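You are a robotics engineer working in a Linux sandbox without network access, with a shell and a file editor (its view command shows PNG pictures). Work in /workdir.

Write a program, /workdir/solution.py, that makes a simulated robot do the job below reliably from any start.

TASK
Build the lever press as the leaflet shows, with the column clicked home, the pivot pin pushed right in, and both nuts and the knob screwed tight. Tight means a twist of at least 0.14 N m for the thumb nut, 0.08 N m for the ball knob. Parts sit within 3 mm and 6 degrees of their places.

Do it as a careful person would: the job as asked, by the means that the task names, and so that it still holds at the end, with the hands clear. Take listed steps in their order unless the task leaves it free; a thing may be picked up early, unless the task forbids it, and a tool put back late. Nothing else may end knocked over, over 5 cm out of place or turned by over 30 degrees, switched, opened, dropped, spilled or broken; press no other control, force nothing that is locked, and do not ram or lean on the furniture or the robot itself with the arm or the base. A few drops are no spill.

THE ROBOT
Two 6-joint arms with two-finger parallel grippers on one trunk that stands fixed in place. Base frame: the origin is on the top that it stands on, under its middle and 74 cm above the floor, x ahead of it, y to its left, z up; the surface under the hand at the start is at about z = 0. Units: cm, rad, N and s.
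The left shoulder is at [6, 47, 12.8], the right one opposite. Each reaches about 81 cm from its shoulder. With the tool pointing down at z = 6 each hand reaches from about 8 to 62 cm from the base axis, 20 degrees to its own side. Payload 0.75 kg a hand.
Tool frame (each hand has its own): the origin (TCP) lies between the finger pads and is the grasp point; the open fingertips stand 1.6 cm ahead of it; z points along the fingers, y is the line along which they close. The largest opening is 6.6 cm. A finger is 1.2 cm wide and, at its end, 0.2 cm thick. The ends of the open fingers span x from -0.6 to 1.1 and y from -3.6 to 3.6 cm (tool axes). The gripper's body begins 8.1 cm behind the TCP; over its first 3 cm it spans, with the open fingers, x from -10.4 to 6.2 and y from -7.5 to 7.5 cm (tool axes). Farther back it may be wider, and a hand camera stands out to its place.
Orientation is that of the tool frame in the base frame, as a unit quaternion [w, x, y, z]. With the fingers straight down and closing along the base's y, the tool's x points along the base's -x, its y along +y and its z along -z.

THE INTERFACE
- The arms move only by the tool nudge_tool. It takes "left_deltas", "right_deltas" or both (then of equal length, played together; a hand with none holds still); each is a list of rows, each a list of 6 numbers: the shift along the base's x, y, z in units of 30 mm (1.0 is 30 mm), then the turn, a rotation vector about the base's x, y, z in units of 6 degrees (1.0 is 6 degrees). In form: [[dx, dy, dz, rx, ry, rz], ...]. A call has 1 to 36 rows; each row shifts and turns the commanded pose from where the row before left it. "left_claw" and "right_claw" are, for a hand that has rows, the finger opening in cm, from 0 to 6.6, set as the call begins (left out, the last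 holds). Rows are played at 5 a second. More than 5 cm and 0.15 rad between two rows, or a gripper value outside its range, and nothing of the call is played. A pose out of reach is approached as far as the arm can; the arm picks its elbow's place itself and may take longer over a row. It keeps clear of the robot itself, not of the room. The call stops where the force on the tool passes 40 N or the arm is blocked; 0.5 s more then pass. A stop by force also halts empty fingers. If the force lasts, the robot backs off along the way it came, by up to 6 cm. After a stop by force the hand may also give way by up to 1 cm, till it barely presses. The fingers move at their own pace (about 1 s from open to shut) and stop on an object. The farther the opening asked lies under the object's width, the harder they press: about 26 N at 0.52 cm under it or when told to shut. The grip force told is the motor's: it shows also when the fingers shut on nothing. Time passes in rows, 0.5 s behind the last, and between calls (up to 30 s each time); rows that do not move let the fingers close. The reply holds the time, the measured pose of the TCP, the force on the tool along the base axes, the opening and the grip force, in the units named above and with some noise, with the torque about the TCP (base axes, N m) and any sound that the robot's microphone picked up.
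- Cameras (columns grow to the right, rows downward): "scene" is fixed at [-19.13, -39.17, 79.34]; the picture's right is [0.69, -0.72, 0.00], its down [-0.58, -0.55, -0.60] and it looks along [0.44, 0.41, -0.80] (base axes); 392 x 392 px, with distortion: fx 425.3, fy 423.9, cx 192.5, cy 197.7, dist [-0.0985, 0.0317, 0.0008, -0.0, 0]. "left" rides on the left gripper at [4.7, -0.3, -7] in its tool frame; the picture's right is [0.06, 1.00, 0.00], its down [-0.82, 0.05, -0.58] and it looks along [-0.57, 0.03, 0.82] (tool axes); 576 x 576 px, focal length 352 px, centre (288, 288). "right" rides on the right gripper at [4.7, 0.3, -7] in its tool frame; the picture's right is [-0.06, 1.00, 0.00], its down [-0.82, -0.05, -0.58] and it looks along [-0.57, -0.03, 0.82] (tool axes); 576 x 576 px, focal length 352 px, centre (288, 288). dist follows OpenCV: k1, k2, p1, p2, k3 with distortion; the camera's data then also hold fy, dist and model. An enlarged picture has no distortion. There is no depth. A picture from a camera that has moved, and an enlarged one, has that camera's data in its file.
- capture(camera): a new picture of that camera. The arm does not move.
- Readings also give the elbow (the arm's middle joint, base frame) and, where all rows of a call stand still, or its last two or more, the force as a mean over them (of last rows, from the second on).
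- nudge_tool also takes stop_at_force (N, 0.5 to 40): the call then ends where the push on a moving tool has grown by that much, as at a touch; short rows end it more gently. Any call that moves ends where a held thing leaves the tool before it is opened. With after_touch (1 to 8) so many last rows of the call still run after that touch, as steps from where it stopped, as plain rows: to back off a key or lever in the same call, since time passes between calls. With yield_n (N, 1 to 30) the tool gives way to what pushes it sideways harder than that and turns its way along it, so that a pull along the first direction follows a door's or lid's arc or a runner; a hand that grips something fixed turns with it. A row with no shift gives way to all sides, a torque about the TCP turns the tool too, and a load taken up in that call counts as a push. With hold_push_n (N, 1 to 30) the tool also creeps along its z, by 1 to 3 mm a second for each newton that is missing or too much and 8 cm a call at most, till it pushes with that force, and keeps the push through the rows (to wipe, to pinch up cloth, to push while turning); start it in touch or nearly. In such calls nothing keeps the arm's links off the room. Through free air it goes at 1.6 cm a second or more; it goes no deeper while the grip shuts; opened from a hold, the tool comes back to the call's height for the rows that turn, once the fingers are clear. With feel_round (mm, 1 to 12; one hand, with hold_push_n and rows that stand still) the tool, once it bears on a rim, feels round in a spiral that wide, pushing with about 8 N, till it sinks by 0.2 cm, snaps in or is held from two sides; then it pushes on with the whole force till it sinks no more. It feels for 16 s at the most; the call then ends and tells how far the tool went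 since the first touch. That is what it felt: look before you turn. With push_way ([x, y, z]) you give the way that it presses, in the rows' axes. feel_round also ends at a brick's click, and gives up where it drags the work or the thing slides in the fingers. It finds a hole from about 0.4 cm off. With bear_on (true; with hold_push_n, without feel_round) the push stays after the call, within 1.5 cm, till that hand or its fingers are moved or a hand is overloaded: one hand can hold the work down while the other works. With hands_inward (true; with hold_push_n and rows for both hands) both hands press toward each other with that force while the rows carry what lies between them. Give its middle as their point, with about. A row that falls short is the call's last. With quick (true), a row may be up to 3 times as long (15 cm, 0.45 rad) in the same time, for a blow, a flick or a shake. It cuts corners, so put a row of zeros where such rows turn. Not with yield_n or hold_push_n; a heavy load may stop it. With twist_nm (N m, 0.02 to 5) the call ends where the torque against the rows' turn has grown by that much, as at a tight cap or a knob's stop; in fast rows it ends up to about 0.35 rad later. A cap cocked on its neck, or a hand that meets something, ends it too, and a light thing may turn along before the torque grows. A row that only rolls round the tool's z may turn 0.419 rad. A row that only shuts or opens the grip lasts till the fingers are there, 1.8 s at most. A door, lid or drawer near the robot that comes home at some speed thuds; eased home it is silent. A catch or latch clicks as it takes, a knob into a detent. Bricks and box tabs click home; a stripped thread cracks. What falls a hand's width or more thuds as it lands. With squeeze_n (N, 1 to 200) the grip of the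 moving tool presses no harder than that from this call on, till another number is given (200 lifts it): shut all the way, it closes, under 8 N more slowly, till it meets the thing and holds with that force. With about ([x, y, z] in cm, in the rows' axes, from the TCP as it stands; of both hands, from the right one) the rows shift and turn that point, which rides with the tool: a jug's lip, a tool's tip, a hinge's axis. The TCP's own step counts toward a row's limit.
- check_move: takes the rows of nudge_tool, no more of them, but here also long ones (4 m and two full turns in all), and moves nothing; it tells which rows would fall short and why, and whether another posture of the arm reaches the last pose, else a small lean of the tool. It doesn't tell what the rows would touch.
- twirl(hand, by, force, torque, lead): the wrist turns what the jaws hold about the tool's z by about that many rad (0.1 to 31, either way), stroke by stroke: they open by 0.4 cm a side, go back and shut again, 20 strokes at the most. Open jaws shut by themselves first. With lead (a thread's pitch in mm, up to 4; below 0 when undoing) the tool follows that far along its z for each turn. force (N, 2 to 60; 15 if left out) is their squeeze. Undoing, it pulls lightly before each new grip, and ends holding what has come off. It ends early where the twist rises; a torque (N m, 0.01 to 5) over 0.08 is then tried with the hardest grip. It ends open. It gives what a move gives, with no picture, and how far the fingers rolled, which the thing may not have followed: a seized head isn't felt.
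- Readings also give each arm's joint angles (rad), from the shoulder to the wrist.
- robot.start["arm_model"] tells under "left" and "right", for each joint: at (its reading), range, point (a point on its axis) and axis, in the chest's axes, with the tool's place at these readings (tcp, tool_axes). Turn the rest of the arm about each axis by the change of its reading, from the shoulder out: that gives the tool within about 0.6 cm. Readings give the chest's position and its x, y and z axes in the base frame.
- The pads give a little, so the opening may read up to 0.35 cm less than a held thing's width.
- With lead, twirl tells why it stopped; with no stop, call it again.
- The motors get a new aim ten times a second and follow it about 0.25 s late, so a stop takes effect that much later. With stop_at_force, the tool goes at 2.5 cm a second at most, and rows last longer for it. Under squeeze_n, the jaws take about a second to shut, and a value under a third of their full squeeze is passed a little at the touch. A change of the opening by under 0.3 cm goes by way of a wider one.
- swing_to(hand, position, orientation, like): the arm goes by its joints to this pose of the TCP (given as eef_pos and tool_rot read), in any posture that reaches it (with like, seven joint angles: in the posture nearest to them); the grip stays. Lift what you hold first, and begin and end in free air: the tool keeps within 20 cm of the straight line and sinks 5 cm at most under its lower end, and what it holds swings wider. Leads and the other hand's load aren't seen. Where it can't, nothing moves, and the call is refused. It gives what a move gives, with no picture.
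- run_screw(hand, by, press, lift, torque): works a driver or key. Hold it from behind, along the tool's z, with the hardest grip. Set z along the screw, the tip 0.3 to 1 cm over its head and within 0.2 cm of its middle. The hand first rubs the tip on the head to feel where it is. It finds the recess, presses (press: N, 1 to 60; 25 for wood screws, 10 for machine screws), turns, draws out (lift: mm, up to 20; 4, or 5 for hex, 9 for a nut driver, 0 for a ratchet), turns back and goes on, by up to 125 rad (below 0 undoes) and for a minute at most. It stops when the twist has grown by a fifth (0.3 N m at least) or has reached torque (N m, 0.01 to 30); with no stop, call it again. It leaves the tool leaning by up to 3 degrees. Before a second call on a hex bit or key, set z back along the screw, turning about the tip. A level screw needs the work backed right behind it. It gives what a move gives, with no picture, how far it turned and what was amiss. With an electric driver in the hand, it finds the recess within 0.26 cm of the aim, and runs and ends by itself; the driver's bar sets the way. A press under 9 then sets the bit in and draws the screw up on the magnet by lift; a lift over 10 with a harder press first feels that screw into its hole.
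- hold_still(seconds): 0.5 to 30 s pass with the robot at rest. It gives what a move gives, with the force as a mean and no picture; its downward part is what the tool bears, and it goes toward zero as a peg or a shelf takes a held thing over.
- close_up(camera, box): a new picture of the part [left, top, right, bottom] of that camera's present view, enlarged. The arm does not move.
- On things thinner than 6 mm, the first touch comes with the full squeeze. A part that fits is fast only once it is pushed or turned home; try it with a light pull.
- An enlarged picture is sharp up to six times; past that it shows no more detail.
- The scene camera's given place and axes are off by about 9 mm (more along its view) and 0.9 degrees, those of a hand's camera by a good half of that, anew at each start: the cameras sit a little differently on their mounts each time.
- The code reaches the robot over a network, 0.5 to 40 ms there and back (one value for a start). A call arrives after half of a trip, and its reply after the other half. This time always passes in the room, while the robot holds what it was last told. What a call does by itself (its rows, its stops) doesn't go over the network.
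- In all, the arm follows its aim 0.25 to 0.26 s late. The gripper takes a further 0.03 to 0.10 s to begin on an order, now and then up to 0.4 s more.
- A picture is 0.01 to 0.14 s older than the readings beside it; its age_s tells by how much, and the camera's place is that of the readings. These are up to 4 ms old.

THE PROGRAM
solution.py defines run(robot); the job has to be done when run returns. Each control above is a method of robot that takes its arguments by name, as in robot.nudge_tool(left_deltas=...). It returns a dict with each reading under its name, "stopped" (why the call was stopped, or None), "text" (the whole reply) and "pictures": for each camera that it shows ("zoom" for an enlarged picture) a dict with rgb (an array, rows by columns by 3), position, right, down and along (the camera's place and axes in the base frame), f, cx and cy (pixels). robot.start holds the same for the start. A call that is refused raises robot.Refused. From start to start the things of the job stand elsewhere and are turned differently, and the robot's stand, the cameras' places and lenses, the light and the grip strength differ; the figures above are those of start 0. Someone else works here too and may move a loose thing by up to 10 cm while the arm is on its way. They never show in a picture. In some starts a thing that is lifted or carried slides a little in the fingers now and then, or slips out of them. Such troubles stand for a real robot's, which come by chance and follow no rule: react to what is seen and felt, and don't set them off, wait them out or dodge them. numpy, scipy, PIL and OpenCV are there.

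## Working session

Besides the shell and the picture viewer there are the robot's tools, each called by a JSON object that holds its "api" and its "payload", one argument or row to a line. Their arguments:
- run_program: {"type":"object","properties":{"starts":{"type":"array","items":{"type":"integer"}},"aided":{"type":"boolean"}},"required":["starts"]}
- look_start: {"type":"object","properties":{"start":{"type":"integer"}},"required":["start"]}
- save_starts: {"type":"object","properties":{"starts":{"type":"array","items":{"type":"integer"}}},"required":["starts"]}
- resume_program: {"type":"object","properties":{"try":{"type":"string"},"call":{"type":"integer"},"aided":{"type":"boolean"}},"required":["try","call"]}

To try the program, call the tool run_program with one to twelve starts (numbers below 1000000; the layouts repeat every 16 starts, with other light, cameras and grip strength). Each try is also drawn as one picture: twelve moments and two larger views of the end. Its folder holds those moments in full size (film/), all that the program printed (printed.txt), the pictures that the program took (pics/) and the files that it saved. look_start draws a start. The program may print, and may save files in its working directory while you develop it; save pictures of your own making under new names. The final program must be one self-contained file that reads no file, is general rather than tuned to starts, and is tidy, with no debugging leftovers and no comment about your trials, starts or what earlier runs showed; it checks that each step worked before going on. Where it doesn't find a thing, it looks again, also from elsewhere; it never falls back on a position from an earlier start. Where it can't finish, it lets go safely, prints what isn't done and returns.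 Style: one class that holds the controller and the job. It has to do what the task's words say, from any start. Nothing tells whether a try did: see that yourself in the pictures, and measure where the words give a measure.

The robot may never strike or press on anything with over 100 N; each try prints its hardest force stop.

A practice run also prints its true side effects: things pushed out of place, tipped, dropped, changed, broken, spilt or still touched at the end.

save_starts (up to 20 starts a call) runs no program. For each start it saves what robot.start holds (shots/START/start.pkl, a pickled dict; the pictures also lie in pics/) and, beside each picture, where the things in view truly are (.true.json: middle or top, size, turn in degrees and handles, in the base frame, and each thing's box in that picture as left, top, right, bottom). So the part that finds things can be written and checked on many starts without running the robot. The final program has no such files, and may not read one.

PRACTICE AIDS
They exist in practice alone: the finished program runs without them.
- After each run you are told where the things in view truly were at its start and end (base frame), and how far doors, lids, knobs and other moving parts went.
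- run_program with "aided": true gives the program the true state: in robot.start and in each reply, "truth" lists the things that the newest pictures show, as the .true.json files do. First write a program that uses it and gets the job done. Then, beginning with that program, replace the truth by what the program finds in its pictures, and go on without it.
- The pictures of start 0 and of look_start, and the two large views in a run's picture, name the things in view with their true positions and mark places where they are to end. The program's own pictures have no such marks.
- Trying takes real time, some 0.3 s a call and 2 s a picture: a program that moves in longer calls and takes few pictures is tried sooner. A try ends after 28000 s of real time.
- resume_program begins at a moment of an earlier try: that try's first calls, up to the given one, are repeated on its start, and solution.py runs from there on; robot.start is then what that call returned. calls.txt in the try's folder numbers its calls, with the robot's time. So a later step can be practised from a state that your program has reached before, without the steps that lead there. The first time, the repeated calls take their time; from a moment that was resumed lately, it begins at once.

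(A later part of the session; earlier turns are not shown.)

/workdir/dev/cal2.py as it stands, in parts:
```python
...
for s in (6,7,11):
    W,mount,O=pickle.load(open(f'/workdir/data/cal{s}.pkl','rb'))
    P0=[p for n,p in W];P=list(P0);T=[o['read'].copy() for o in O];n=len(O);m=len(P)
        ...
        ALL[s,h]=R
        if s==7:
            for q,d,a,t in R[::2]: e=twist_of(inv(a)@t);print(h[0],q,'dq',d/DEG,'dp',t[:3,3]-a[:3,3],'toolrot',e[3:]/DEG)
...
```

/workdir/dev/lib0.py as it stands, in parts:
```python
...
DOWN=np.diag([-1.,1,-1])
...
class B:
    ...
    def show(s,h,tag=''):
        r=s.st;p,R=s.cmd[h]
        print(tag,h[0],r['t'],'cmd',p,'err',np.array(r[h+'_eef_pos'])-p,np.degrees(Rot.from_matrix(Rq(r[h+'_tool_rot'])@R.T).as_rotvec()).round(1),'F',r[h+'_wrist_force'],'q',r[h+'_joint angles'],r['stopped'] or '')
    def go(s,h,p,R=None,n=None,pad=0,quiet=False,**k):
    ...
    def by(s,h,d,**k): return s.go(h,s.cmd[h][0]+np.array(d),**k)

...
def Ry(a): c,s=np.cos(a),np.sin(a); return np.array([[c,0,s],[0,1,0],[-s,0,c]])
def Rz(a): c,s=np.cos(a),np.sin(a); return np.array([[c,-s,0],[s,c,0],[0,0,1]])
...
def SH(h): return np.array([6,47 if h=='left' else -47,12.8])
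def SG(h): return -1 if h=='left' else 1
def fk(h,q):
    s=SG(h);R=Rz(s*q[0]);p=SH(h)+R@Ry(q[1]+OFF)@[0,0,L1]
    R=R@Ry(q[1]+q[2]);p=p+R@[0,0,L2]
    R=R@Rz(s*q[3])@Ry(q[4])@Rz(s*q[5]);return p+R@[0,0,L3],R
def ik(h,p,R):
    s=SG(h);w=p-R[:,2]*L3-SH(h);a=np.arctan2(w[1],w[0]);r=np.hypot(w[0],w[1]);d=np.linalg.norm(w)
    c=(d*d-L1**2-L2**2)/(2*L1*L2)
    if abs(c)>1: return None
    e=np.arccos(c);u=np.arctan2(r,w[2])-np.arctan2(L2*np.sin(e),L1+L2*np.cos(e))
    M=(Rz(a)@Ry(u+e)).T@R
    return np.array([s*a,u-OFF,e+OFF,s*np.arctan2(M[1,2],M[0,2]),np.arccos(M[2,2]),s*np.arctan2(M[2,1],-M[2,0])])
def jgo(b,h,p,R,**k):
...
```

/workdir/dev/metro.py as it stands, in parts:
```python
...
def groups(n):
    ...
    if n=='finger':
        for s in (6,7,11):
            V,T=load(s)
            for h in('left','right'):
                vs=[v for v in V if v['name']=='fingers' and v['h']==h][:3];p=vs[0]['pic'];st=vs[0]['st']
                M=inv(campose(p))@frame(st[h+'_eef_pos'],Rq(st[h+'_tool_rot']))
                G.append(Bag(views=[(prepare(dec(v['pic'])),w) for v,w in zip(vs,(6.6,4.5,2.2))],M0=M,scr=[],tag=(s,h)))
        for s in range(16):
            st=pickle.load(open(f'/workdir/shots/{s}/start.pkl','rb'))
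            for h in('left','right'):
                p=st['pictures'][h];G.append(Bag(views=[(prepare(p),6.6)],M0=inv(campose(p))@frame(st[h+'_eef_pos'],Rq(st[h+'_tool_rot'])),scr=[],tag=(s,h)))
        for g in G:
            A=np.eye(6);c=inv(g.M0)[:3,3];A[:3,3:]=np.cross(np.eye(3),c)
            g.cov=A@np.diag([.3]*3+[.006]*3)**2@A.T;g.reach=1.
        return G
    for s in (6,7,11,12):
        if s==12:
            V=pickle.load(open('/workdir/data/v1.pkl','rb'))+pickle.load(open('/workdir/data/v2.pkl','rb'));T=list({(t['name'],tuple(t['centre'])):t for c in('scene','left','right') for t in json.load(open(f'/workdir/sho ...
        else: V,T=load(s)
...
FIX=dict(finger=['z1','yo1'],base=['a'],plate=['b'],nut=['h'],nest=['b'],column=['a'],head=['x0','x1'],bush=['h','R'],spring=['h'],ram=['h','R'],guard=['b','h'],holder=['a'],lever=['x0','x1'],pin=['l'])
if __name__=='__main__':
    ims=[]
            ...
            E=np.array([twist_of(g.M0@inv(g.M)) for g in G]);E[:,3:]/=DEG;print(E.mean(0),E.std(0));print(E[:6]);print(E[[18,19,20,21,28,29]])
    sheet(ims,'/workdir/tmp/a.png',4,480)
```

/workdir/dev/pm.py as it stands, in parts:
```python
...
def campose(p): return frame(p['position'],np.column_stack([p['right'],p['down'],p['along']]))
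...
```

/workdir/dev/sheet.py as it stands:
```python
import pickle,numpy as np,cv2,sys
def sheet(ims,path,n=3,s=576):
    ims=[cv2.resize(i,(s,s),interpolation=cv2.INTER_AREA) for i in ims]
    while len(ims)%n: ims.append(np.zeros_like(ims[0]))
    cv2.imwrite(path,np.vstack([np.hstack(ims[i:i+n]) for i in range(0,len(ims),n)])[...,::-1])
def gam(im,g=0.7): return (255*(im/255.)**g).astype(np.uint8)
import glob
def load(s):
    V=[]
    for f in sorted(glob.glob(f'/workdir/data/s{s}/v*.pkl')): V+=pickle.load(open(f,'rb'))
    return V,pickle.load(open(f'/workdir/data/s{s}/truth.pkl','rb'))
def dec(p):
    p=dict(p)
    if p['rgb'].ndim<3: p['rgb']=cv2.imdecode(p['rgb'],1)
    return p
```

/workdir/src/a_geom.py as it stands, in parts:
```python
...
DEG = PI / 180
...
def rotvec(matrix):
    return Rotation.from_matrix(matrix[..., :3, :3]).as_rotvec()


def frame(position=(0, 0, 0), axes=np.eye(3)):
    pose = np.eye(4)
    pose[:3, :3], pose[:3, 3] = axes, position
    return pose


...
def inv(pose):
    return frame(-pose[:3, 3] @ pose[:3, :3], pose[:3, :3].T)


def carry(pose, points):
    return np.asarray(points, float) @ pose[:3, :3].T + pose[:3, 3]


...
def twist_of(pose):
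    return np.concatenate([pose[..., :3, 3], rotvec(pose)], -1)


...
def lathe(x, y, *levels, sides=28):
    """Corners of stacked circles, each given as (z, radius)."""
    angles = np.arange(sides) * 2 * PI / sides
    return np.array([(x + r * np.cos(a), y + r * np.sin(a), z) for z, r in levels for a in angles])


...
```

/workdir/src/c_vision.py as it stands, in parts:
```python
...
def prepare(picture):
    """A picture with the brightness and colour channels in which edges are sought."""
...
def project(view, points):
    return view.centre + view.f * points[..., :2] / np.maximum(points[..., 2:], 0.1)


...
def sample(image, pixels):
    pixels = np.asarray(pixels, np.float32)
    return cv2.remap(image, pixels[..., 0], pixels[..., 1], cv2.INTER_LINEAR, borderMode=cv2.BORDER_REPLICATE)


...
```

```bash
cd /workdir; sed -i 's/R.append((q,qt-q,o\[.read.\],T\[i\]))/R.append((q,qt-q,o["read"],T[i],H[6*i:6*i+6,6*i:6*i+6],o))/; s/if s==7:/if 0:/' dev/cal2.py; python3 dev/cal2.py >/dev/null; cat > dev/cal3.py <<'E'
import sys; sys.path.insert(0,'/workdir/dev')
from pm import *
import pickle
from lib0 import ik,fk,SH,SG,Rz,Ry,OFF
np.set_printoptions(precision=2,suppress=True,linewidth=200)
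ALL=pickle.load(open('/workdir/data/calall.pkl','rb'))
def feats(h,q):
    T=frame(*fk(h,q));R=T[:3,:3];J=np.array([twist_of(inv(T)@frame(*fk(h,q+1e-5*e)))/1e-5 for e in np.eye(6)]).T*DEG
    F={'off':J,'bt':np.r_[R.T,np.zeros((3,3))],'br':np.array([np.r_[R.T@np.cross(e,T[:3,3]-SH(h)),R.T@e] for e in (X,Y)]).T*DEG,'tt':np.eye(6)[:,:3],'tr':np.eye(6)[:,3:5]*DEG,'wr':np.r_[np.zeros((3,3)),R.T]*DEG}
    A=Rz(SG(h)*q[0]);u=A@Ry(q[1]+OFF)@Z;f=A@Ry(q[1]+q[2])@Z;r=A@X
    F['len']=np.r_[R.T@np.c_[u,f],np.zeros((3,2))]
    ax=(R@J[3:]/DEG).T;tz=R[:,2]
    tau=[ax[1]@np.cross(u*.3*2.2+f*.3*1.4+tz*.07,-Z)*9.8,ax[2]@np.cross(f*.3*1.4+tz*.07,-Z)*9.8,ax[3]@np.cross(tz*.07,-Z)*9.8,ax[4]@np.cross(tz*.07,-Z)*9.8]
    F['sag']=J[:,1:5]*tau*[.2,.2,1,1];F['back']=J[:,3:5]*np.tanh(np.array(tau[2:])/.05)
    F['ecc']=np.c_[J*np.sin(q),J*np.cos(q)]*.5;F['gain']=J*(q-[.7,0,1.5,0,1.5,0]);F['rt']=np.r_[R.T@A[:,:2],np.zeros((3,2))]
    return F
for use in (['off'],['off','bt'],['off','tt'],['off','rt','bt'],['off','bt','br'],['off','bt','tt','tr'],['off','bt','tt','tr','br'],['off','bt','tt','tr','sag'],['off','bt','tt','tr','len'],['off','bt','tt','tr','back'],['off','bt','tt','tr','gain'],['off','bt','tt','tr','ecc'],['off','bt','tt','tr','rt'],['off','bt','tt','tr','br','sag','len','gain','rt']):
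    E=[];XS=[]
    for (s,h),R in ALL.items():
        A=[np.hstack([feats(h,r[0])[k] for k in use]) for r in R];y=[twist_of(inv(r[2])@r[3]) for r in R]
        W=[np.linalg.inv(np.linalg.inv(r[4])+np.diag([.04]*3+[.002]*3)**2) for r in R];w=np.ones(len(R))
        for it in range(5):
            x=np.linalg.solve(sum(k*a.T@v@a for a,v,k in zip(A,W,w))+np.eye(A[0].shape[1])/1.5**2,sum(k*a.T@v@b for a,v,b,k in zip(A,W,y,w)))
            e=[b-a@x for a,b in zip(A,y)];c=np.array([k@v@k for k,v in zip(e,W)]);w=1/(1+c/20)
        E+=[np.r_[k[:3],k[3:]/DEG,cc] for k,cc in zip(e,c)];XS.append(x)
    print(use,np.median(np.abs(E),0)*np.r_[[1.48]*6,1])
    if use[-1] in('tr',) or len(use)>7: print(np.array(XS).round(1))
E
python3 dev/cal3.py; cat tmp/o1.txt
```

```text
['off'] [ 0.17  0.19  0.2   0.44  0.31  0.16 31.02]
['off', 'bt'] [ 0.09  0.09  0.14  0.27  0.3   0.12 10.29]
['off', 'tt'] [ 0.16  0.18  0.2   0.45  0.29  0.15 29.19]
['off', 'rt', 'bt'] [0.09 0.08 0.13 0.25 0.28 0.12 9.58]
['off', 'bt', 'br'] [0.08 0.08 0.11 0.24 0.22 0.1  7.21]
['off', 'bt', 'tt', 'tr'] [0.09 0.08 0.12 0.21 0.28 0.12 7.62]
[[-0.3  0.3 -0.3  0.9  3.6 -2.1  1.1  0.1  0.1  0.   0.  -0.   0.1 -0. ]
 [-0.4  0.1  0.   0.9 -3.1 -0.5 -1.1 -0.2  0.1 -0.  -0.   0.  -0.1  0.1]
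 [ 0.4  0.4 -0.1 -1.3  0.3  2.5 -0.   0.1  0.3 -0.   0.   0.1  0.1  0. ]
 [ 0.6  0.2 -0.2 -2.1 -1.9  0.9 -0.9  0.1  0.1 -0.  -0.  -0.1 -0.3  0. ]
 [-0.6 -0.   0.1  2.   0.1 -0.1  0.1  0.3  0.1 -0.  -0.   0.   0.2 -0.1]
 [-0.1  0.3 -0.7  0.4  0.9  2.5  0.1 -0.2  0.1  0.  -0.   0.  -0.2  0.2]]
['off', 'bt', 'tt', 'tr', 'br'] [0.08 0.08 0.11 0.19 0.19 0.09 5.36]
['off', 'bt', 'tt', 'tr', 'sag'] [0.08 0.08 0.12 0.21 0.29 0.11 7.41]
['off', 'bt', 'tt', 'tr', 'len'] [0.08 0.07 0.13 0.22 0.27 0.11 7.63]
['off', 'bt', 'tt', 'tr', 'back'] [0.08 0.09 0.12 0.21 0.27 0.11 7.62]
['off', 'bt', 'tt', 'tr', 'gain'] [0.08 0.07 0.12 0.21 0.29 0.12 7.31]
['off', 'bt', 'tt', 'tr', 'ecc'] [0.07 0.07 0.12 0.22 0.28 0.1  6.8 ]
['off', 'bt', 'tt', 'tr', 'rt'] [0.08 0.08 0.12 0.21 0.26 0.12 6.79]
['off', 'bt', 'tt', 'tr', 'br', 'sag', 'len', 'gain', 'rt'] [0.07 0.06 0.09 0.17 0.18 0.1  3.88]
[[-0.3  0.1 -0.2  1.1  3.7 -2.1  1.   0.2  0.2  0.   0.1  0.2  0.2  0.  -0.1 -0.3  0.   0.4  0.5  0.1  0.   0.2  0.   0.5  0.1  0.1 -0.  -0.   0.2  0.1]
 [-0.4 -0.5  1.   0.9 -3.  -0.5 -1.1 -0.3  0.1 -0.  -0.1  0.1 -0.1  0.1 -0.  -0.1  0.3 -0.8 -0.2  0.4  0.1  0.1  0.  -0.3 -0.1 -0.2  0.1  0.   0.1  0. ]
 [ 0.4 -1.   0.4 -1.1  0.5  2.6 -0.   0.2  0.3 -0.   0.   0.1  0.1  0.   0.2 -0.2  1.  -0.4  0.7  0.5 -0.2 -0.3 -0.  -0.6  0.5  0.5  0.3  0.   0.6 -0. ]
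 [ 0.7 -0.7 -0.2 -2.1 -1.8  0.9 -0.9  0.1  0.1 -0.  -0.  -0.1 -0.3 -0.1 -0.3  0.4  0.4 -0.1 -0.3 -0.1  0.1 -0.1  0.  -0.4  0.2 -0.1  0.1  0.   0.1 -0.1]
 [-0.6  0.6  1.4  1.9  0.  -0.1  0.2  0.3  0.  -0.  -0.   0.   0.2 -0.1 -0.2 -0.2 -0.9 -1.  -0.3  0.3 -0.  -0.6  0.1  1.5  0.1 -0.2 -0.  -0.   0.8 -0. ]
 [-0.2 -0.8 -1.2  0.2  0.9  2.4  0.1 -0.2  0.  -0.  -0.   0.1 -0.1  0.2  0.   0.7  0.5  0.9  0.2 -0.5  0.2  0.2  0.  -0.7 -0.1  0.1 -0.1  0.  -0.1  0.1]]
```

```bash
cd /workdir; cat tmp/o1.txt; cat > dev/ctl1.py <<'E'
import sys; sys.path.insert(0,'/workdir/dev')
from pm import *
import pickle
from lib0 import ik,fk,SH,SG,Rz,Ry,OFF,Rq
np.set_printoptions(precision=2,suppress=True,linewidth=200)
def scatter(series,path,n=6,s=300):
    ims=[]
    for title,sets in series:
        im=np.full((s,s,3),255,np.uint8);A=np.vstack([np.c_[x,y] for x,y in sets]);lo=np.percentile(A,.5,axis=0);hi=np.percentile(A,99.5,axis=0);m=(hi-lo)*.1+1e-9;lo-=m;hi+=m
        f=lambda p:(int((p[0]-lo[0])/(hi[0]-lo[0])*s),int(s-(p[1]-lo[1])/(hi[1]-lo[1])*s))
        cv2.line(im,f((0,lo[1])),f((0,hi[1])),(200,200,200));cv2.line(im,f((lo[0],0)),f((hi[0],0)),(200,200,200))
        for k,(x,y) in enumerate(sets):
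            for p in zip(x,y): cv2.circle(im,f(p),2,[(255,0,0),(0,160,0),(0,0,255),(200,0,200),(0,150,220),(0,0,0)][k%6],-1)
        cv2.putText(im,f'{title} x[{lo[0]:.1f},{hi[0]:.1f}] y[{lo[1]:.2f},{hi[1]:.2f}]',(3,12),0,.4,(0,0,0));cv2.rectangle(im,(0,0),(s-1,s-1),(0,0,0));ims.append(im)
    while len(ims)%n: ims.append(ims[0]*0)
    cv2.imwrite(path,np.vstack([np.hstack(ims[i:i+n]) for i in range(0,len(ims),n)]))
def jac(h,q):
    p,R=fk(h,q);J=[]
    for e in np.eye(6):
        p1,R1=fk(h,q+1e-5*e);J.append(np.r_[(p1-p)/100,rotvec(R1@R.T)]/1e-5)
    return np.array(J).T
if __name__=='__main__':
    D=[]
    for s in (6,7,11):
        W,mount,O=pickle.load(open(f'/workdir/data/cal{s}.pkl','rb'))
        for h in('left','right'):
            E=[];T=[]
            for o in O:
                if o['h']!=h: continue
                st=o['st'];q=np.delete(st[h+'_joint angles'],2);E.append((ik(h,*o['cmd'])-q)*1000);T.append(-jac(h,q).T@np.r_[st[h+'_wrist_force'],st[h+'_ft_torque']])
            D.append((np.array(E),np.array(T)))
    scatter([(f'j{j}',[(E[:,j],T[:,j]) for E,T in D]) for j in range(6)],'/workdir/tmp/a.png')
E
python3 dev/ctl1.py
```

```text
(no output)
```

View /workdir/tmp/a.png

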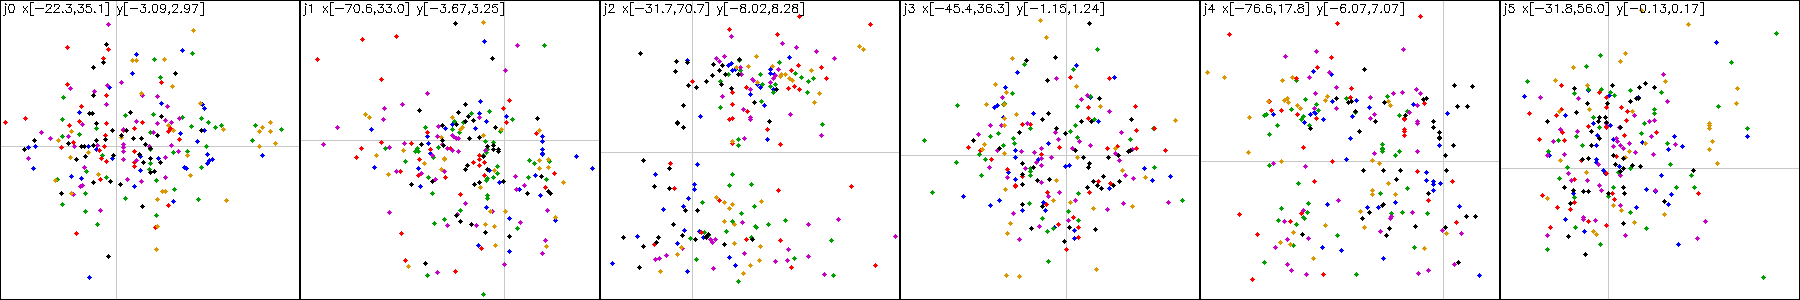

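```bash
cd /workdir; cat > solution.py <<'E'
import sys; sys.path.insert(0,'/workdir/dev')
from lib0 import *
def run(robot):
    b=B(robot);log=[]
    for h,p,yaw in (('right',[20,0,14],1.2),('left',[28,30,14],-.2)):
        o='left' if h=='right' else 'right'
        jgo(b,o,[28,-45*SG(o),25],DOWN)
        R=Rz(yaw)@DOWN;qq=Rot.from_matrix(R).as_quat()
        b.st=robot.swing_to(hand=h,position=p,orientation=[qq[3],*qq[:3]]);b.cmd[h]=(np.array(p,float),R);b.show(h)
        b.by(h,[0,0,0]);b.by(h,[0,0,0])
        q0=ik(h,*b.cmd[h])
        for j in range(6):
            for d in np.r_[1:9,7:-9:-1,-7:1]*[.003,.004,.003,.006,.005,.005][j]:
                q=q0+np.eye(6)[j]*d;r=b.go(h,*fk(h,q),n=1,pad=2,quiet=True)
                log.append((h,j,q,np.delete(r[h+'_joint angles'],2),np.r_[r[h+'_wrist_force'],r[h+'_ft_torque']],r[h+'_eef_pos'],r[h+'_tool_rot']))
    pickle.dump(log,open('log.pkl','wb'))
E
```

```text
(no output)
```

{"api": "run_program", "payload": {
  "starts": [7]
}}

```text
start 7: the program ran to its end; ended at 456 s after 392 calls; force stops 0; side effects: none; picture: runs/006_start7/film.png
truly, at the start (base frame, cm): press base middle [24.2, -1.9, 1.9], turned 52.0 degrees; die plate middle [39.5, 14.0, 0.5], turned -87.0 degrees; brass nest middle [40.4, 41.8, 1.2], turned 10.0 degrees; press head middle [15.2, 19.1, 4.4], turned -93.0 degrees; guide bush middle [51.7, -27.4, 1.9], turned 160.0 degrees; return spring middle [37.4, -4.2, 1.1], turned 124.0 degrees; steel ram middle [42.6, -15.5, 5.2], turned -74.0 degrees; finger guard middle [44.1, -20.5, 3.4], turned -74.0 degrees; red lever middle [31.9, -22.7, 1.6], turned -88.0 degrees; pivot pin middle [21.4, -28.6, 0.9], turned -114.0 degrees; thumb nut middle [24.5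, 26.5, 0.7], turned 48.0 degrees; thumb nut middle [13.2, 31.8, 0.7], turned -160.0 degrees; square column middle [43.3, 27.5, 5.6], turned -95.0 degrees; ball knob middle [41.7, -44.3, 1.4], turned 52.0 degrees; wooden holder middle [43.3, -18.0, 1.5], turned -74.0 degrees; leaflet middle [60.2, 1.5, 13.3], turned -88.0 degrees
truly, at the end (base frame, cm): press base middle [24.2, -1.9, 1.9], turned 52.0 degrees; die plate middle [39.5, 14.0, 0.5], turned -87.0 degrees; brass nest middle [40.4, 41.8, 1.2], turned 10.0 degrees; press head middle [15.2, 19.1, 4.4], turned -93.0 degrees; guide bush middle [51.7, -27.4, 1.9], turned 160.0 degrees; return spring middle [37.4, -4.2, 1.1], turned 124.0 degrees; steel ram middle [42.6, -15.5, 5.2], turned -74.0 degrees; finger guard middle [44.1, -20.5, 3.4], turned -74.0 degrees; red lever middle [31.9, -22.7, 1.6], turned -88.0 degrees; pivot pin middle [21.4, -28.6, 0.9], turned -114.0 degrees; thumb nut middle [24.5, 26.5, 0.7], turned 48.0 degrees; thumb nut middle [13.2, 31.8, 0.7], turned -160.0 degrees; square column middle [43.3, 27.5, 5.6], turned -95.0 degrees; ball knob middle [41.7, -44.3, 1.4], turned 52.0 degrees; blue carton middle [22.0, -75.0, 1.7], turned 7.0 degrees; wooden holder middle [43.3, -18.0, 1.5], turned -74.0 degrees
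 r 5.9 cmd [20.  0. 14.] err [-0.03 -0.45 -0.6 ] [-1.3  0.3 -0.5] F [-5.4, -18.6, -3.4] q [1.279, 0.485, 0.0, 1.194, -0.002, 1.489, 0.087] 
 r 6.7 cmd [20.  0. 14.] err [-0.02 -0.35 -0.6 ] [-1.2  0.3 -0.3] F [-5.2, -19.1, -2.6] q [1.281, 0.487, 0.0, 1.189, -0.002, 1.489, 0.086] 
 r 7.4 cmd [20.  0. 14.] err [-0.02 -0.34 -0.59] [-1.2  0.3 -0.3] F [-5.2, -16.9, -2.9] q [1.281, 0.487, 0.0, 1.189, -0.002, 1.489, 0.086] 
 l 234.6 cmd [28. 30. 14.] err [-0.01  0.1   0.08] [-0.2  0.3  0.2] F [1.5, 0.7, 7.6] q [0.651, -0.22, 0.0, 2.108, 0.005, 1.257, 0.454] 
 l 235.4 cmd [28. 30. 14.] err [-0.05  0.06  0.01] [0.  0.  0.1] F [1.3, 1.6, 7.2] q [0.658, -0.22, 0.0, 2.108, 0.0, 1.253, 0.457] 
 l 236.1 cmd [28. 30. 14.] err [-0.06  0.07  0.  ] [0.  0.  0.1] F [1.0, 0.7, 6.1] q [0.658, -0.22, 0.0, 2.11, 0.0, 1.253, 0.457]
```

```bash
cd /workdir; cat tmp/o1.txt; cat > dev/ctl2.py <<'E'
import sys; sys.path.insert(0,'/workdir/dev')
from ctl1 import *
L=pickle.load(open(sys.argv[1]+'/log.pkl','rb'));S=[]
for h in('right','left'):
    A=[l for l in L if l[0]==h];qc=np.array([l[2] for l in A]);q=np.array([l[3] for l in A]);F=np.array([l[4] for l in A]);J=np.array([l[1] for l in A]);q0=qc[-1]
    for j in range(6): S.append((f'{h[0]}{j}',[((qc-q0)[J==j,j][k]*1000,(q-q0)[J==j,j][k]*1000) for k in(slice(0,8),slice(8,24),slice(24,32))]))
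    E=qc-q;K=np.linalg.lstsq(np.c_[E,np.ones(len(E))],F,rcond=None)[0];print('resid',(F-np.c_[E,np.ones(len(E))]@K).std(0),F.std(0));print((-jac(h,q0).T@K.T).round(1));print((-jac(h,q0)[:3].T@K.T[:3]).round(1))
    print('fk',np.std([fk(h,l[3])[0]-l[5] for l in A],0),np.mean([fk(h,l[3])[0]-l[5] for l in A],0))
scatter(S,'/workdir/tmp/a.png')
E
python3 dev/ctl2.py runs/006_start7
```

```text
head 17 score 0.71->0.77 qx=-0.115 qc=0.001 b=1.685 h=2.359 r=0.057 cx=2.600 ca=1.092 cb=1.389 gap=0.637 top=8.768 fl=6.756 pz=7.575 pr=0.413 pc=0.508 ha=0.823 hx=6.411 hr=0.926 hc=1.042
lever 19 score 0.76->0.82 px=0.104 xd=1.067? xe=1.139 b=0.591 h=1.900 z0=0.415 xa=1.206 xb=1.297 xc=5.392? z1=1.069 pz=1.055 pr=0.412 pc=0.523 sx=10.047 sr=0.387 top=3.112
pin 20 score 0.63->0.68 R=0.999 h=1.745 r=0.401 c=0.215 tip=0.247
bush 24 score 0.72->0.79 r=0.896 z1=2.400 z2=3.177 s=0.644 b=0.543 bc=0.623 c=0.066
resid [1.91 6.27 2.61 0.28 0.12 0.03] [2.41 8.18 3.1  0.29 0.13 0.03]
[[ 61.2   4.5  -8.8  17.7  -8.  -19.9  -0. ]
 [-18.   64.4 217.9  28.7 175.5 -28.1   2.6]
 [-73.4 -63.  371.7  61.3 393.8 -53.2   1.1]
 [ 41.1   2.7   5.1  14.6  -1.3  -2.    0.1]
 [-50.4 -90.6 206.2  27.2 255.1 -29.9  -0.5]
 [  1.   -0.2  -1.2   2.   -0.1   3.5  -0. ]]
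[[ 62.3   4.3 -10.1  19.8  -8.1 -16.4  -0. ]
 [-22.5  69.1 215.2  44.3 161.1 -29.6   2.7]
 [-77.9 -58.3 369.1  76.9 379.4 -54.6   1.1]
 [ 25.3   1.7  -4.1   8.   -3.3  -6.7  -0. ]
 [-54.9 -85.9 203.6  42.7 240.7 -31.3  -0.4]
 [  0.    0.    0.    0.    0.    0.    0. ]]
fk [0.02 0.02 0.04] [-0.01 -0.01 -0.03]
resid [1.91 1.54 1.84 0.16 0.2  0.03] [3.24 2.43 2.59 0.18 0.22 0.03]
[[ 36.7 -11.5   2.6  17.7 -10.7 -28.1  -0. ]
 [-14.5  50.9 136.5  -8.4  40.   10.3   1.2]
 [-51.3 -64.  343.1 -52.5 156.8  42.2   1.1]
 [ 31.4  -4.4  -0.6  22.6   0.3  -8.1  -0. ]
 [-25.2 -76.1 123.8 -15.3 116.   16.   -0.1]
 [  0.3   0.2  -0.1   5.5   1.5   4.3   0. ]]
[[ 36.9 -11.3   2.5  23.2  -9.2 -23.8  -0. ]
 [-13.1  51.1 145.3 -21.6   0.3  14.9   1.2]
 [-49.9 -63.8 351.8 -65.8 117.1  46.7   1.1]
 [ 25.2  -7.7   1.7  15.8  -6.3 -16.3  -0. ]
 [-23.8 -75.9 132.6 -28.5  76.3  20.6  -0.1]
 [  0.    0.    0.    0.    0.    0.    0. ]]
fk [0.02 0.02 0.02] [-0.01  0.01 -0.04]
```

View /workdir/tmp/a.png

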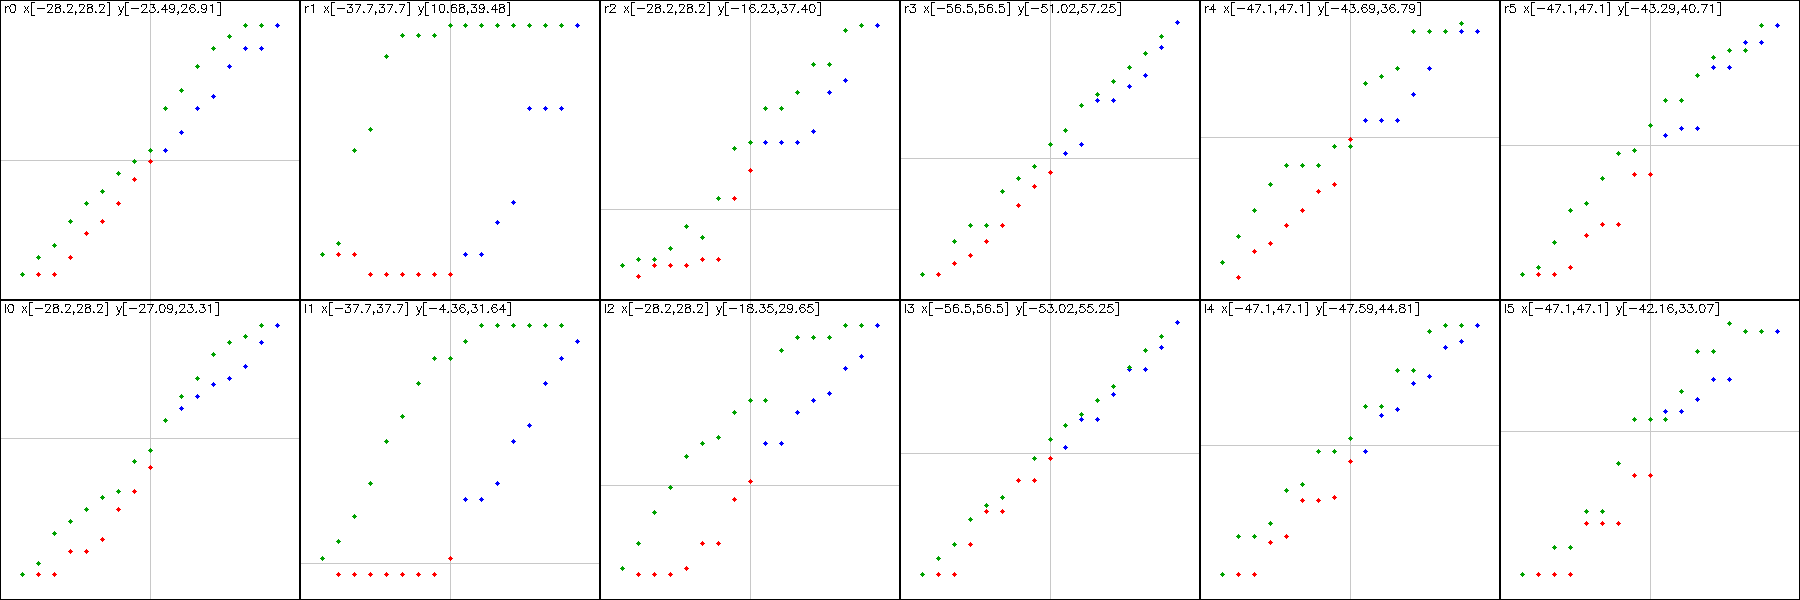

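```bash
cd /workdir; cat > solution.py <<'E'
import sys; sys.path.insert(0,'/workdir/dev')
from lib0 import *
def jac(h,q):
    p,R=fk(h,q);return np.array([(fk(h,q+1e-5*e)[0]-p)/1e-3 for e in np.eye(6)]).T
def run(robot):
    b=B(robot);log=[];rng=np.random.default_rng(0)
    def go(h,q,tag,n=1,pad=3):
        r=b.go(h,*fk(h,q),n=n,pad=pad,quiet=True)
        log.append((h,tag,q,np.delete(r[h+'_joint angles'],2),np.r_[r[h+'_wrist_force'],r[h+'_ft_torque']],r[h+'_eef_pos'],r[h+'_tool_rot'],r['stopped']))
    def sw(h,p,yaw):
        R=Rz(yaw)@DOWN;qq=Rot.from_matrix(R).as_quat()
        b.st=robot.swing_to(hand=h,position=list(p),orientation=[qq[3],*qq[:3]]);b.cmd[h]=(np.array(p,float),R);return ik(h,*b.cmd[h])
    for h,p,yaw in (('right',[18,-14,16],1.2),('left',[52,48,16],0)):
        o='left' if h=='right' else 'right'
        jgo(b,o,[28,-45*SG(o),25],DOWN)
        for k,(r,z) in enumerate(((17,16),(28,16),(40,16),(50,16),(48,25),(30,30))):
            q0=sw(h,SH(h)*[1,1,0]+[r,0,z],0)
            for i in range(12): go(h,q0+rng.choice([-1,1],6)*0+(-1)**(i//np.array([1,1,2,1,3,1]))*np.array([.02,.05,.025,.03,.03,.03]),('free',k),n=3)
        sw(h,p,yaw);b.go(h,[p[0],p[1],1.6],n=20,**{h+'_claw':0});q0=ik(h,*b.cmd[h]);J=jac(h,q0)
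        for i,f in enumerate([0,4,8,12,16,20,20,20,20,20,20,20,20,20,20,20,20,16,12,8,4,0,-4,-8]):
            F=np.r_[rng.uniform(-7,7,2)*(f==20),-f];go(h,q0+J.T@F/[120,130,550,60,150,30],('press',0))
        b.by(h,[0,0,15])
    pickle.dump(log,open('log.pkl','wb'))
E
```

```text
(no output)
```

{"api": "run_program", "payload": {
  "starts": [7]
}}

```text
start 7: the program ran to its end; ended at 357 s after 212 calls; force stops 2, the hardest at 42 N; side effects: none; picture: runs/007_start7/film.png
truly, at the start (base frame, cm): press base middle [24.2, -1.9, 1.9], turned 52.0 degrees; die plate middle [39.5, 14.0, 0.5], turned -87.0 degrees; brass nest middle [40.4, 41.8, 1.2], turned 10.0 degrees; press head middle [15.2, 19.1, 4.4], turned -93.0 degrees; guide bush middle [51.7, -27.4, 1.9], turned 160.0 degrees; return spring middle [37.4, -4.2, 1.1], turned 124.0 degrees; steel ram middle [42.6, -15.5, 5.2], turned -74.0 degrees; finger guard middle [44.1, -20.5, 3.4], turned -74.0 degrees; red lever middle [31.9, -22.7, 1.6], turned -88.0 degrees; pivot pin middle [21.4, -28.6, 0.9], turned -114.0 degrees; thumb nut middle [24.5, 26.5, 0.7], turned 48.0 degrees; thumb nut middle [13.2, 31.8, 0.7], turned -160.0 degrees; square column middle [43.3, 27.5, 5.6], turned -95.0 degrees; ball knob middle [41.7, -44.3, 1.4], turned 52.0 degrees; wooden holder middle [43.3, -18.0, 1.5], turned -74.0 degrees; leaflet middle [60.2, 1.5, 13.3], turned -88.0 degrees
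truly, at the end (base frame, cm): press base middle [24.2, -1.9, 1.9], turned 52.0 degrees; die plate middle [39.5, 14.0, 0.5], turned -87.0 degrees; brass nest middle [40.4, 41.8, 1.2], turned 10.0 degrees; press head middle [15.2, 19.1, 4.4], turned -93.0 degrees; guide bush middle [51.7, -27.4, 1.9], turned 160.0 degrees; return spring middle [37.4, -4.2, 1.1], turned 124.0 degrees; steel ram middle [42.6, -15.5, 5.2], turned -74.0 degrees; finger guard middle [44.1, -20.5, 3.4], turned -74.0 degrees; red lever middle [31.9, -22.7, 1.6], turned -88.0 degrees; pivot pin middle [21.4, -28.6, 0.9], turned -114.0 degrees; thumb nut middle [24.5, 26.5, 0.7], turned 48.0 degrees; thumb nut middle [13.2, 31.8, 0.7], turned -160.0 degrees; square column middle [43.3, 27.5, 5.6], turned -95.0 degrees; ball knob middle [41.7, -44.3, 1.4], turned 52.0 degrees; wooden holder middle [43.3, -18.0, 1.5], turned -74.0 degrees; blue carton middle [22.0, -75.0, 1.7], turned 7.0 degrees
 r 145.1 cmd [ 18.  -14.    1.6] err [ 0.07 -0.05  0.  ] [-0.3  0.1 -0.1] F [1.7, 1.8, 7.3] q [1.22, 0.213, 0.0, 2.054, -0.002, 0.88, 0.021] 
 r 178.6 cmd [ 18.12 -13.66  17.44] err [0.07 1.41 0.87] [ 1.8 -0.5  0.5] F [-0.3, 0.9, -7.8] q [1.232, 0.002, 0.0, 1.721, 0.003, 1.361, 0.023] 
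 l 323.5 cmd [52.  48.   1.6] err [-0.18 -0.01  0.  ] [ 0.1  0.3 -0.3] F [5.1, -0.3, 9.1] q [-0.021, 0.508, 0.0, 1.571, -0.003, 1.072, -0.024] 
 l 357.1 cmd [52.43 48.01 18.01] err [1.67 0.53 1.98] [ 0.5 -2.7  0.5] F [0.9, 0.3, -8.0] q [-0.028, 0.377, 0.0, 1.148, -0.009, 1.538, -0.023]
```

```bash
cd /workdir; cat > dev/ctl3.py <<'E'
import sys; sys.path.insert(0,'/workdir/dev')
from ctl1 import *
np.set_printoptions(precision=1)
L=pickle.load(open(sys.argv[1]+'/log.pkl','rb'));S=[]
for h in('right','left'):
    for k in range(6):
        A=[l for l in L if l[0]==h and l[1]==('free',k)];qc=np.array([l[2] for l in A]);q=np.array([l[3] for l in A]);E=(qc-q)[1:]*1000;d=np.diff(qc,axis=0)
        up=np.array([E[d[:,j]>0,j].mean() for j in range(6)]);dn=np.array([E[d[:,j]<0,j].mean() for j in range(6)])
        print(h[0],k,'mid',(up+dn)/2,'half',(up-dn)/2,'sd',np.array([E[d[:,j]>0,j].std() for j in range(6)]))
    A=[l for l in L if l[0]==h]
    for mode in (3,6):
        M=np.vstack([np.c_[-np.linalg.pinv(jac(h,l[3])[:mode].T)[:3]*(l[2]-l[3]),np.linalg.pinv(jac(h,l[3])[:mode].T)[:3,[1,2]]*jac(h,l[3])[2,[1,2]]] for l in A]);y=np.concatenate([l[4][:3] for l in A])
        K=np.linalg.lstsq(M,y,rcond=None)[0];print(mode,K,(y-M@K).std(),y.std())
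    for l in A:
        if l[1][0]=='press' and h=='right': print((l[2]-l[3])*1000,l[4],l[5],l[7] or '')
E
python3 dev/ctl3.py runs/007_start7
```

```text
r 0 mid [ 0.5 -5.3 -7.4  0.3 -1.4  1.1] half [ 1.7 11.4  6.2  2.5  4.5  2.1] sd [1.6 2.8 0.5 1.6 0.  2. ]
r 1 mid [ -0.2 -12.2  -8.   -0.    1.5   1.4] half [ 2.  13.9  7.2  2.4  5.2  2.2] sd [1.6 1.9 3.  1.5 0.  2.3]
r 2 mid [ -2.4 -19.5  -8.1   0.2  -3.8  -1.7] half [ 2.1 18.2  6.6  2.2  5.5  3.1] sd [2.  1.6 2.5 1.5 0.  4.1]
r 3 mid [ -0.6 -26.4  -6.7  -0.8   2.8   1. ] half [ 2.8 21.8 10.7  2.2  7.   4. ] sd [1.5 2.6 7.  3.  0.  1.3]
r 4 mid [  0.6 -24.2 -10.   -1.4   0.5   1.9] half [ 2.8 19.6  6.3  2.4  2.8  4.3] sd [1.6 4.5 9.5 1.8 0.  1.2]
r 5 mid [ -1.7 -14.3  -7.7   1.6   0.2  -0.2] half [ 2.7 15.4  4.7  2.4  8.3  4.3] sd [1.8 1.  2.  1.3 0.  3.1]
3 [  8.   62.6 223.7 144.5  52.3  -0.    0.1   2.4] 6.364748260383661 7.25754807929399
6 [  -6.5   60.9   94.5 -124.1  -79.8   43.     0.5    0.1] 5.969988172827093 7.25754807929399
[ 2.  -3.2  2.9  2.  -5.1  1. ] [ 2.4  1.   9.5 -0.3  0.2 -0. ] [18.07, -14.05, 1.57] 
[ 2.   7.6  4.6  2.  -5.1  3. ] [-2.  -3.5 14.7 -0.1 -0.1  0. ] [18.07, -14.05, 1.57] 
[ 2.  18.4  6.2  2.  -5.1  3. ] [-1.  -5.7 20.9  0.  -0.   0. ] [18.07, -14.05, 1.57] 
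[ 2.  29.2  7.9  3.  -5.1 -1. ] [ 1.1 -2.1 26.6 -0.3  0.2  0. ] [18.08, -14.06, 1.57] 
[ 2.  40.   9.6  3.  -5.1  1. ] [-2.2 -7.5 31.4  0.1 -0.2  0.1] [18.08, -14.06, 1.57] 
[-2.6 54.6 14.4 -1.   0.8  1. ] [-3.2 -5.7 39.7  0.2 -0.1  0. ] [18.1, -14.06, 1.57] 
[-5.2 52.2 12.4 -1.1 -5.   3. ] [ 0.8  0.6 -0.2 -0.3  0.1  0.1] [18.23, -14.12, 1.6] stopped in row 3 (right hand): the force on the tool passed its limit at 42 N (the readings are from after the stop); the commanded pose is now the measured one
[-6.6 50.4 10.9 -0.6 -7.7  1. ] [-2.  -7.  -0.2 -0.  -0.1  0.1] [18.18, -14.08, 1.61] 
[-4.2 47.5  8.5  0.3 -1.2 -1. ] [ 1.4  0.6  1.1 -0.5  0.1  0.1] [17.7, -13.72, 1.63] 
[-2.2 51.6 11.9 -1.4  5.1 -1. ] [ 1.2  1.9 -0.6  0.3 -0.2  0.1] [17.2, -13.54, 1.62] 
[-6.  48.6  9.4 -2.1 -1.6 -4. ] [ 0.1 -4.3  0.  -0.1  0.1 -0. ] [17.08, -13.5, 1.62] 
[-7.7 45.3 11.7 -3.7 -6.6 -4. ] [-3.9 -8.7 -1.6  0.1  0.  -0.1] [17.43, -13.44, 1.73] 
[-2.3 46.9 13.   0.3 -4.2 -1. ] [ 1.3  2.1 -0.4 -0.3  0.   0. ] [17.19, -13.36, 1.74] 
[-9.8 49.8 15.4 -7.3  0.3  1. ] [ 0.3  2.9 -0.9  0.4 -0.1 -0.1] [18.24, -13.71, 1.73] 
[-8.6 48.3 14.2 -6.3 -1.9  1. ] [ 2.   7.4  0.6 -0.3  0.2 -0. ] [18.23, -13.76, 1.72] 
[-5.2 45.5 11.8 -2.2 -6.3 -1. ] [ 0.9 -3.1 -2.9  0.1 -0.1  0.1] [17.91, -13.66, 1.71] 
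[-4.5 50.8 14.6  1.7 -3.2 -4. ] [-0.1  0.2 -2.2  0.4 -0.2  0. ] [16.94, -13.35, 1.74] 
[-12.   42.   14.6  -3.   -1.1  -2. ] [ 1.   5.5 -5.2  0.4 -0.1 -0.1] [17.66, -13.6, 1.73] 
[-12.   31.2  12.9  -2.   -1.1  -1. ] [ 3.   7.6 -6.3 -0.1  0.1 -0. ] [17.7, -13.63, 1.75] 
[-10.   27.4  11.2  -2.   -1.1  -6. ] [ 3.   5.7 -6.9 -0.1  0.1 -0. ] [17.72, -13.54, 2.06] 
[-10.   23.6   9.6  -3.   -1.1  -6. ] [ 0.2  2.3 -9.2 -0.   0.  -0. ] [17.76, -13.45, 2.31] 
[-10.   21.8  12.9   0.   -3.1  -6. ] [ 0.5  2.  -8.4 -0.1 -0.   0. ] [17.89, -13.2, 2.72] 
[-8.  21.  15.2 -2.  -0.1 -1. ] [ 1.3  2.7 -7.8  0.2 -0.  -0. ] [18.01, -12.96, 3.19] 
[-8.  19.2 14.6 -2.  -3.1 -1. ] [ 1.  -0.1 -9.6  0.4 -0.2 -0. ] [18.04, -12.84, 3.55] 
l 0 mid [-1.4 -6.1 -4.8  0.6 -1.9  0.7] half [ 1.8 11.   8.2  3.   5.   4.1] sd [2.  2.6 0.  1.5 0.  3.1]
l 1 mid [  0.6 -11.8  -9.1   1.5  -0.3   0.4] half [ 2.  14.2  6.7  3.1  6.   3. ] sd [1.4 1.9 4.5 2.5 0.  2. ]
l 2 mid [ -0.9 -19.   -9.2   0.2  -1.1   1.2] half [ 2.1 16.9  2.2  3.6  1.8  4.6] sd [2.  3.4 1.  2.6 0.  1. ]
l 3 mid [  0.4 -26.9  -6.9  -0.3  -2.7  -0.1] half [ 2.2 20.5  4.4  2.7  5.5  3.3] sd [0.8 2.6 4.5 1.5 0.  1. ]
l 4 mid [  1.5 -24.2 -10.8  -0.3  -7.    2.2] half [ 1.9 21.4  3.1  2.7 10.3  4.2] sd [1.2 2.3 3.5 0.8 0.  2.6]
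l 5 mid [ -1.4 -14.   -8.3   1.    2.4  -0.2] half [ 1.6 14.3  8.7  3.4  6.   4.3] sd [3.2 1.3 1.5 2.  0.  3.1]
3 [ 14.7  47.1 175.7  76.4 137.5   0.   -0.5   3.3] 6.937095479734303 7.45417267528431
6 [  11.1   47.9   92.7   67.6 -199.6   14.5    0.5    1.6] 6.5440779666289295 7.45417267528431
```

```bash
cd /workdir
cat > tmp/t.py <<'E'
import sys; sys.path.insert(0,'/workdir/dev')
from pm import *
from sheet import *
from lib0 import Rq,fk,ik
V,T=load(7);W,mount,O=pickle.load(open('/workdir/data/cal7.pkl','rb'))
off={'left':([.4,.4,-.1,-1.3,.3,2.5],[0,.1,.3]),'right':([.6,.2,-.2,-2.1,-1.9,.9],[-.9,.1,.1])}
def tool(st,h):
    p,R=fk(h,np.delete(st[h+'_joint angles'],2)+np.radians(off[h][0]));return frame(p+off[h][1],R)
ims=[]
for v,ax in zip([v for v in V if v['name']=='other'],(0,None,None,1,0)):
    if ax is None: continue
    vw=prepare(dec(v['pic']));M=inv(tool(v['st'],'left')@mount['left'][1])@tool(v['st'],'right')
    a,z=np.meshgrid(np.arange(-13,13,.05),np.arange(-26,4,.05));P=np.zeros(a.shape+(3,));P[...,ax]=a;P[...,2]=z
    im=gam(sample(vw.rgb,project(vw,carry(M,P))),.5).copy()
    for k in range(-12,13,2): cv2.line(im,((k+13)*20,0),((k+13)*20,599),(255,0,0) if k==0 else (0,120,255));cv2.putText(im,str(k),((k+13)*20,595),0,.35,(0,0,0))
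    for k in range(-26,4,2): cv2.line(im,(0,(k+26)*20),(519,(k+26)*20),(255,0,0) if k==0 else (0,120,255));cv2.putText(im,str(k),(0,(k+26)*20),0,.35,(0,0,0))
    ims.append(im)
top=np.hstack(ims);ims=[]
for s in (6,10,8,0):
    p=pickle.load(open(f'shots/{s}/start.pkl','rb'))['pictures']['scene'];C=inv(campose(p));im=gam(p['rgb']).copy();K=np.array([[p['f'],0,p['cx']],[0,p['fy'],p['cy']],[0,0,1]])
    pts=np.vstack([lathe(0,0,(0,6),(10,4),(20,3),(40,3),(60,3)),lathe(6,47,(0,11),(9,7)),lathe(6,-47,(0,11),(9,7)),[(x,y,0) for x in(-15,70) for y in range(-62,63,2)],[(x,y,0) for y in(-62,62) for x in range(-15,70,2)]])
    for u in cv2.projectPoints(carry(C,pts),np.zeros(3),np.zeros(3),K,np.array(p['dist']))[0][:,0]:
        if abs(u).max()<900: cv2.circle(im,tuple(u.round().astype(int).tolist()),0,(255,0,255),-1)
    ims.append(cv2.resize(im,(390,390)))
cv2.imwrite('tmp/a.png',np.vstack([top,np.hstack(ims)])[...,::-1])
E
python3 tmp/t.py
```

```text
(no output)
```

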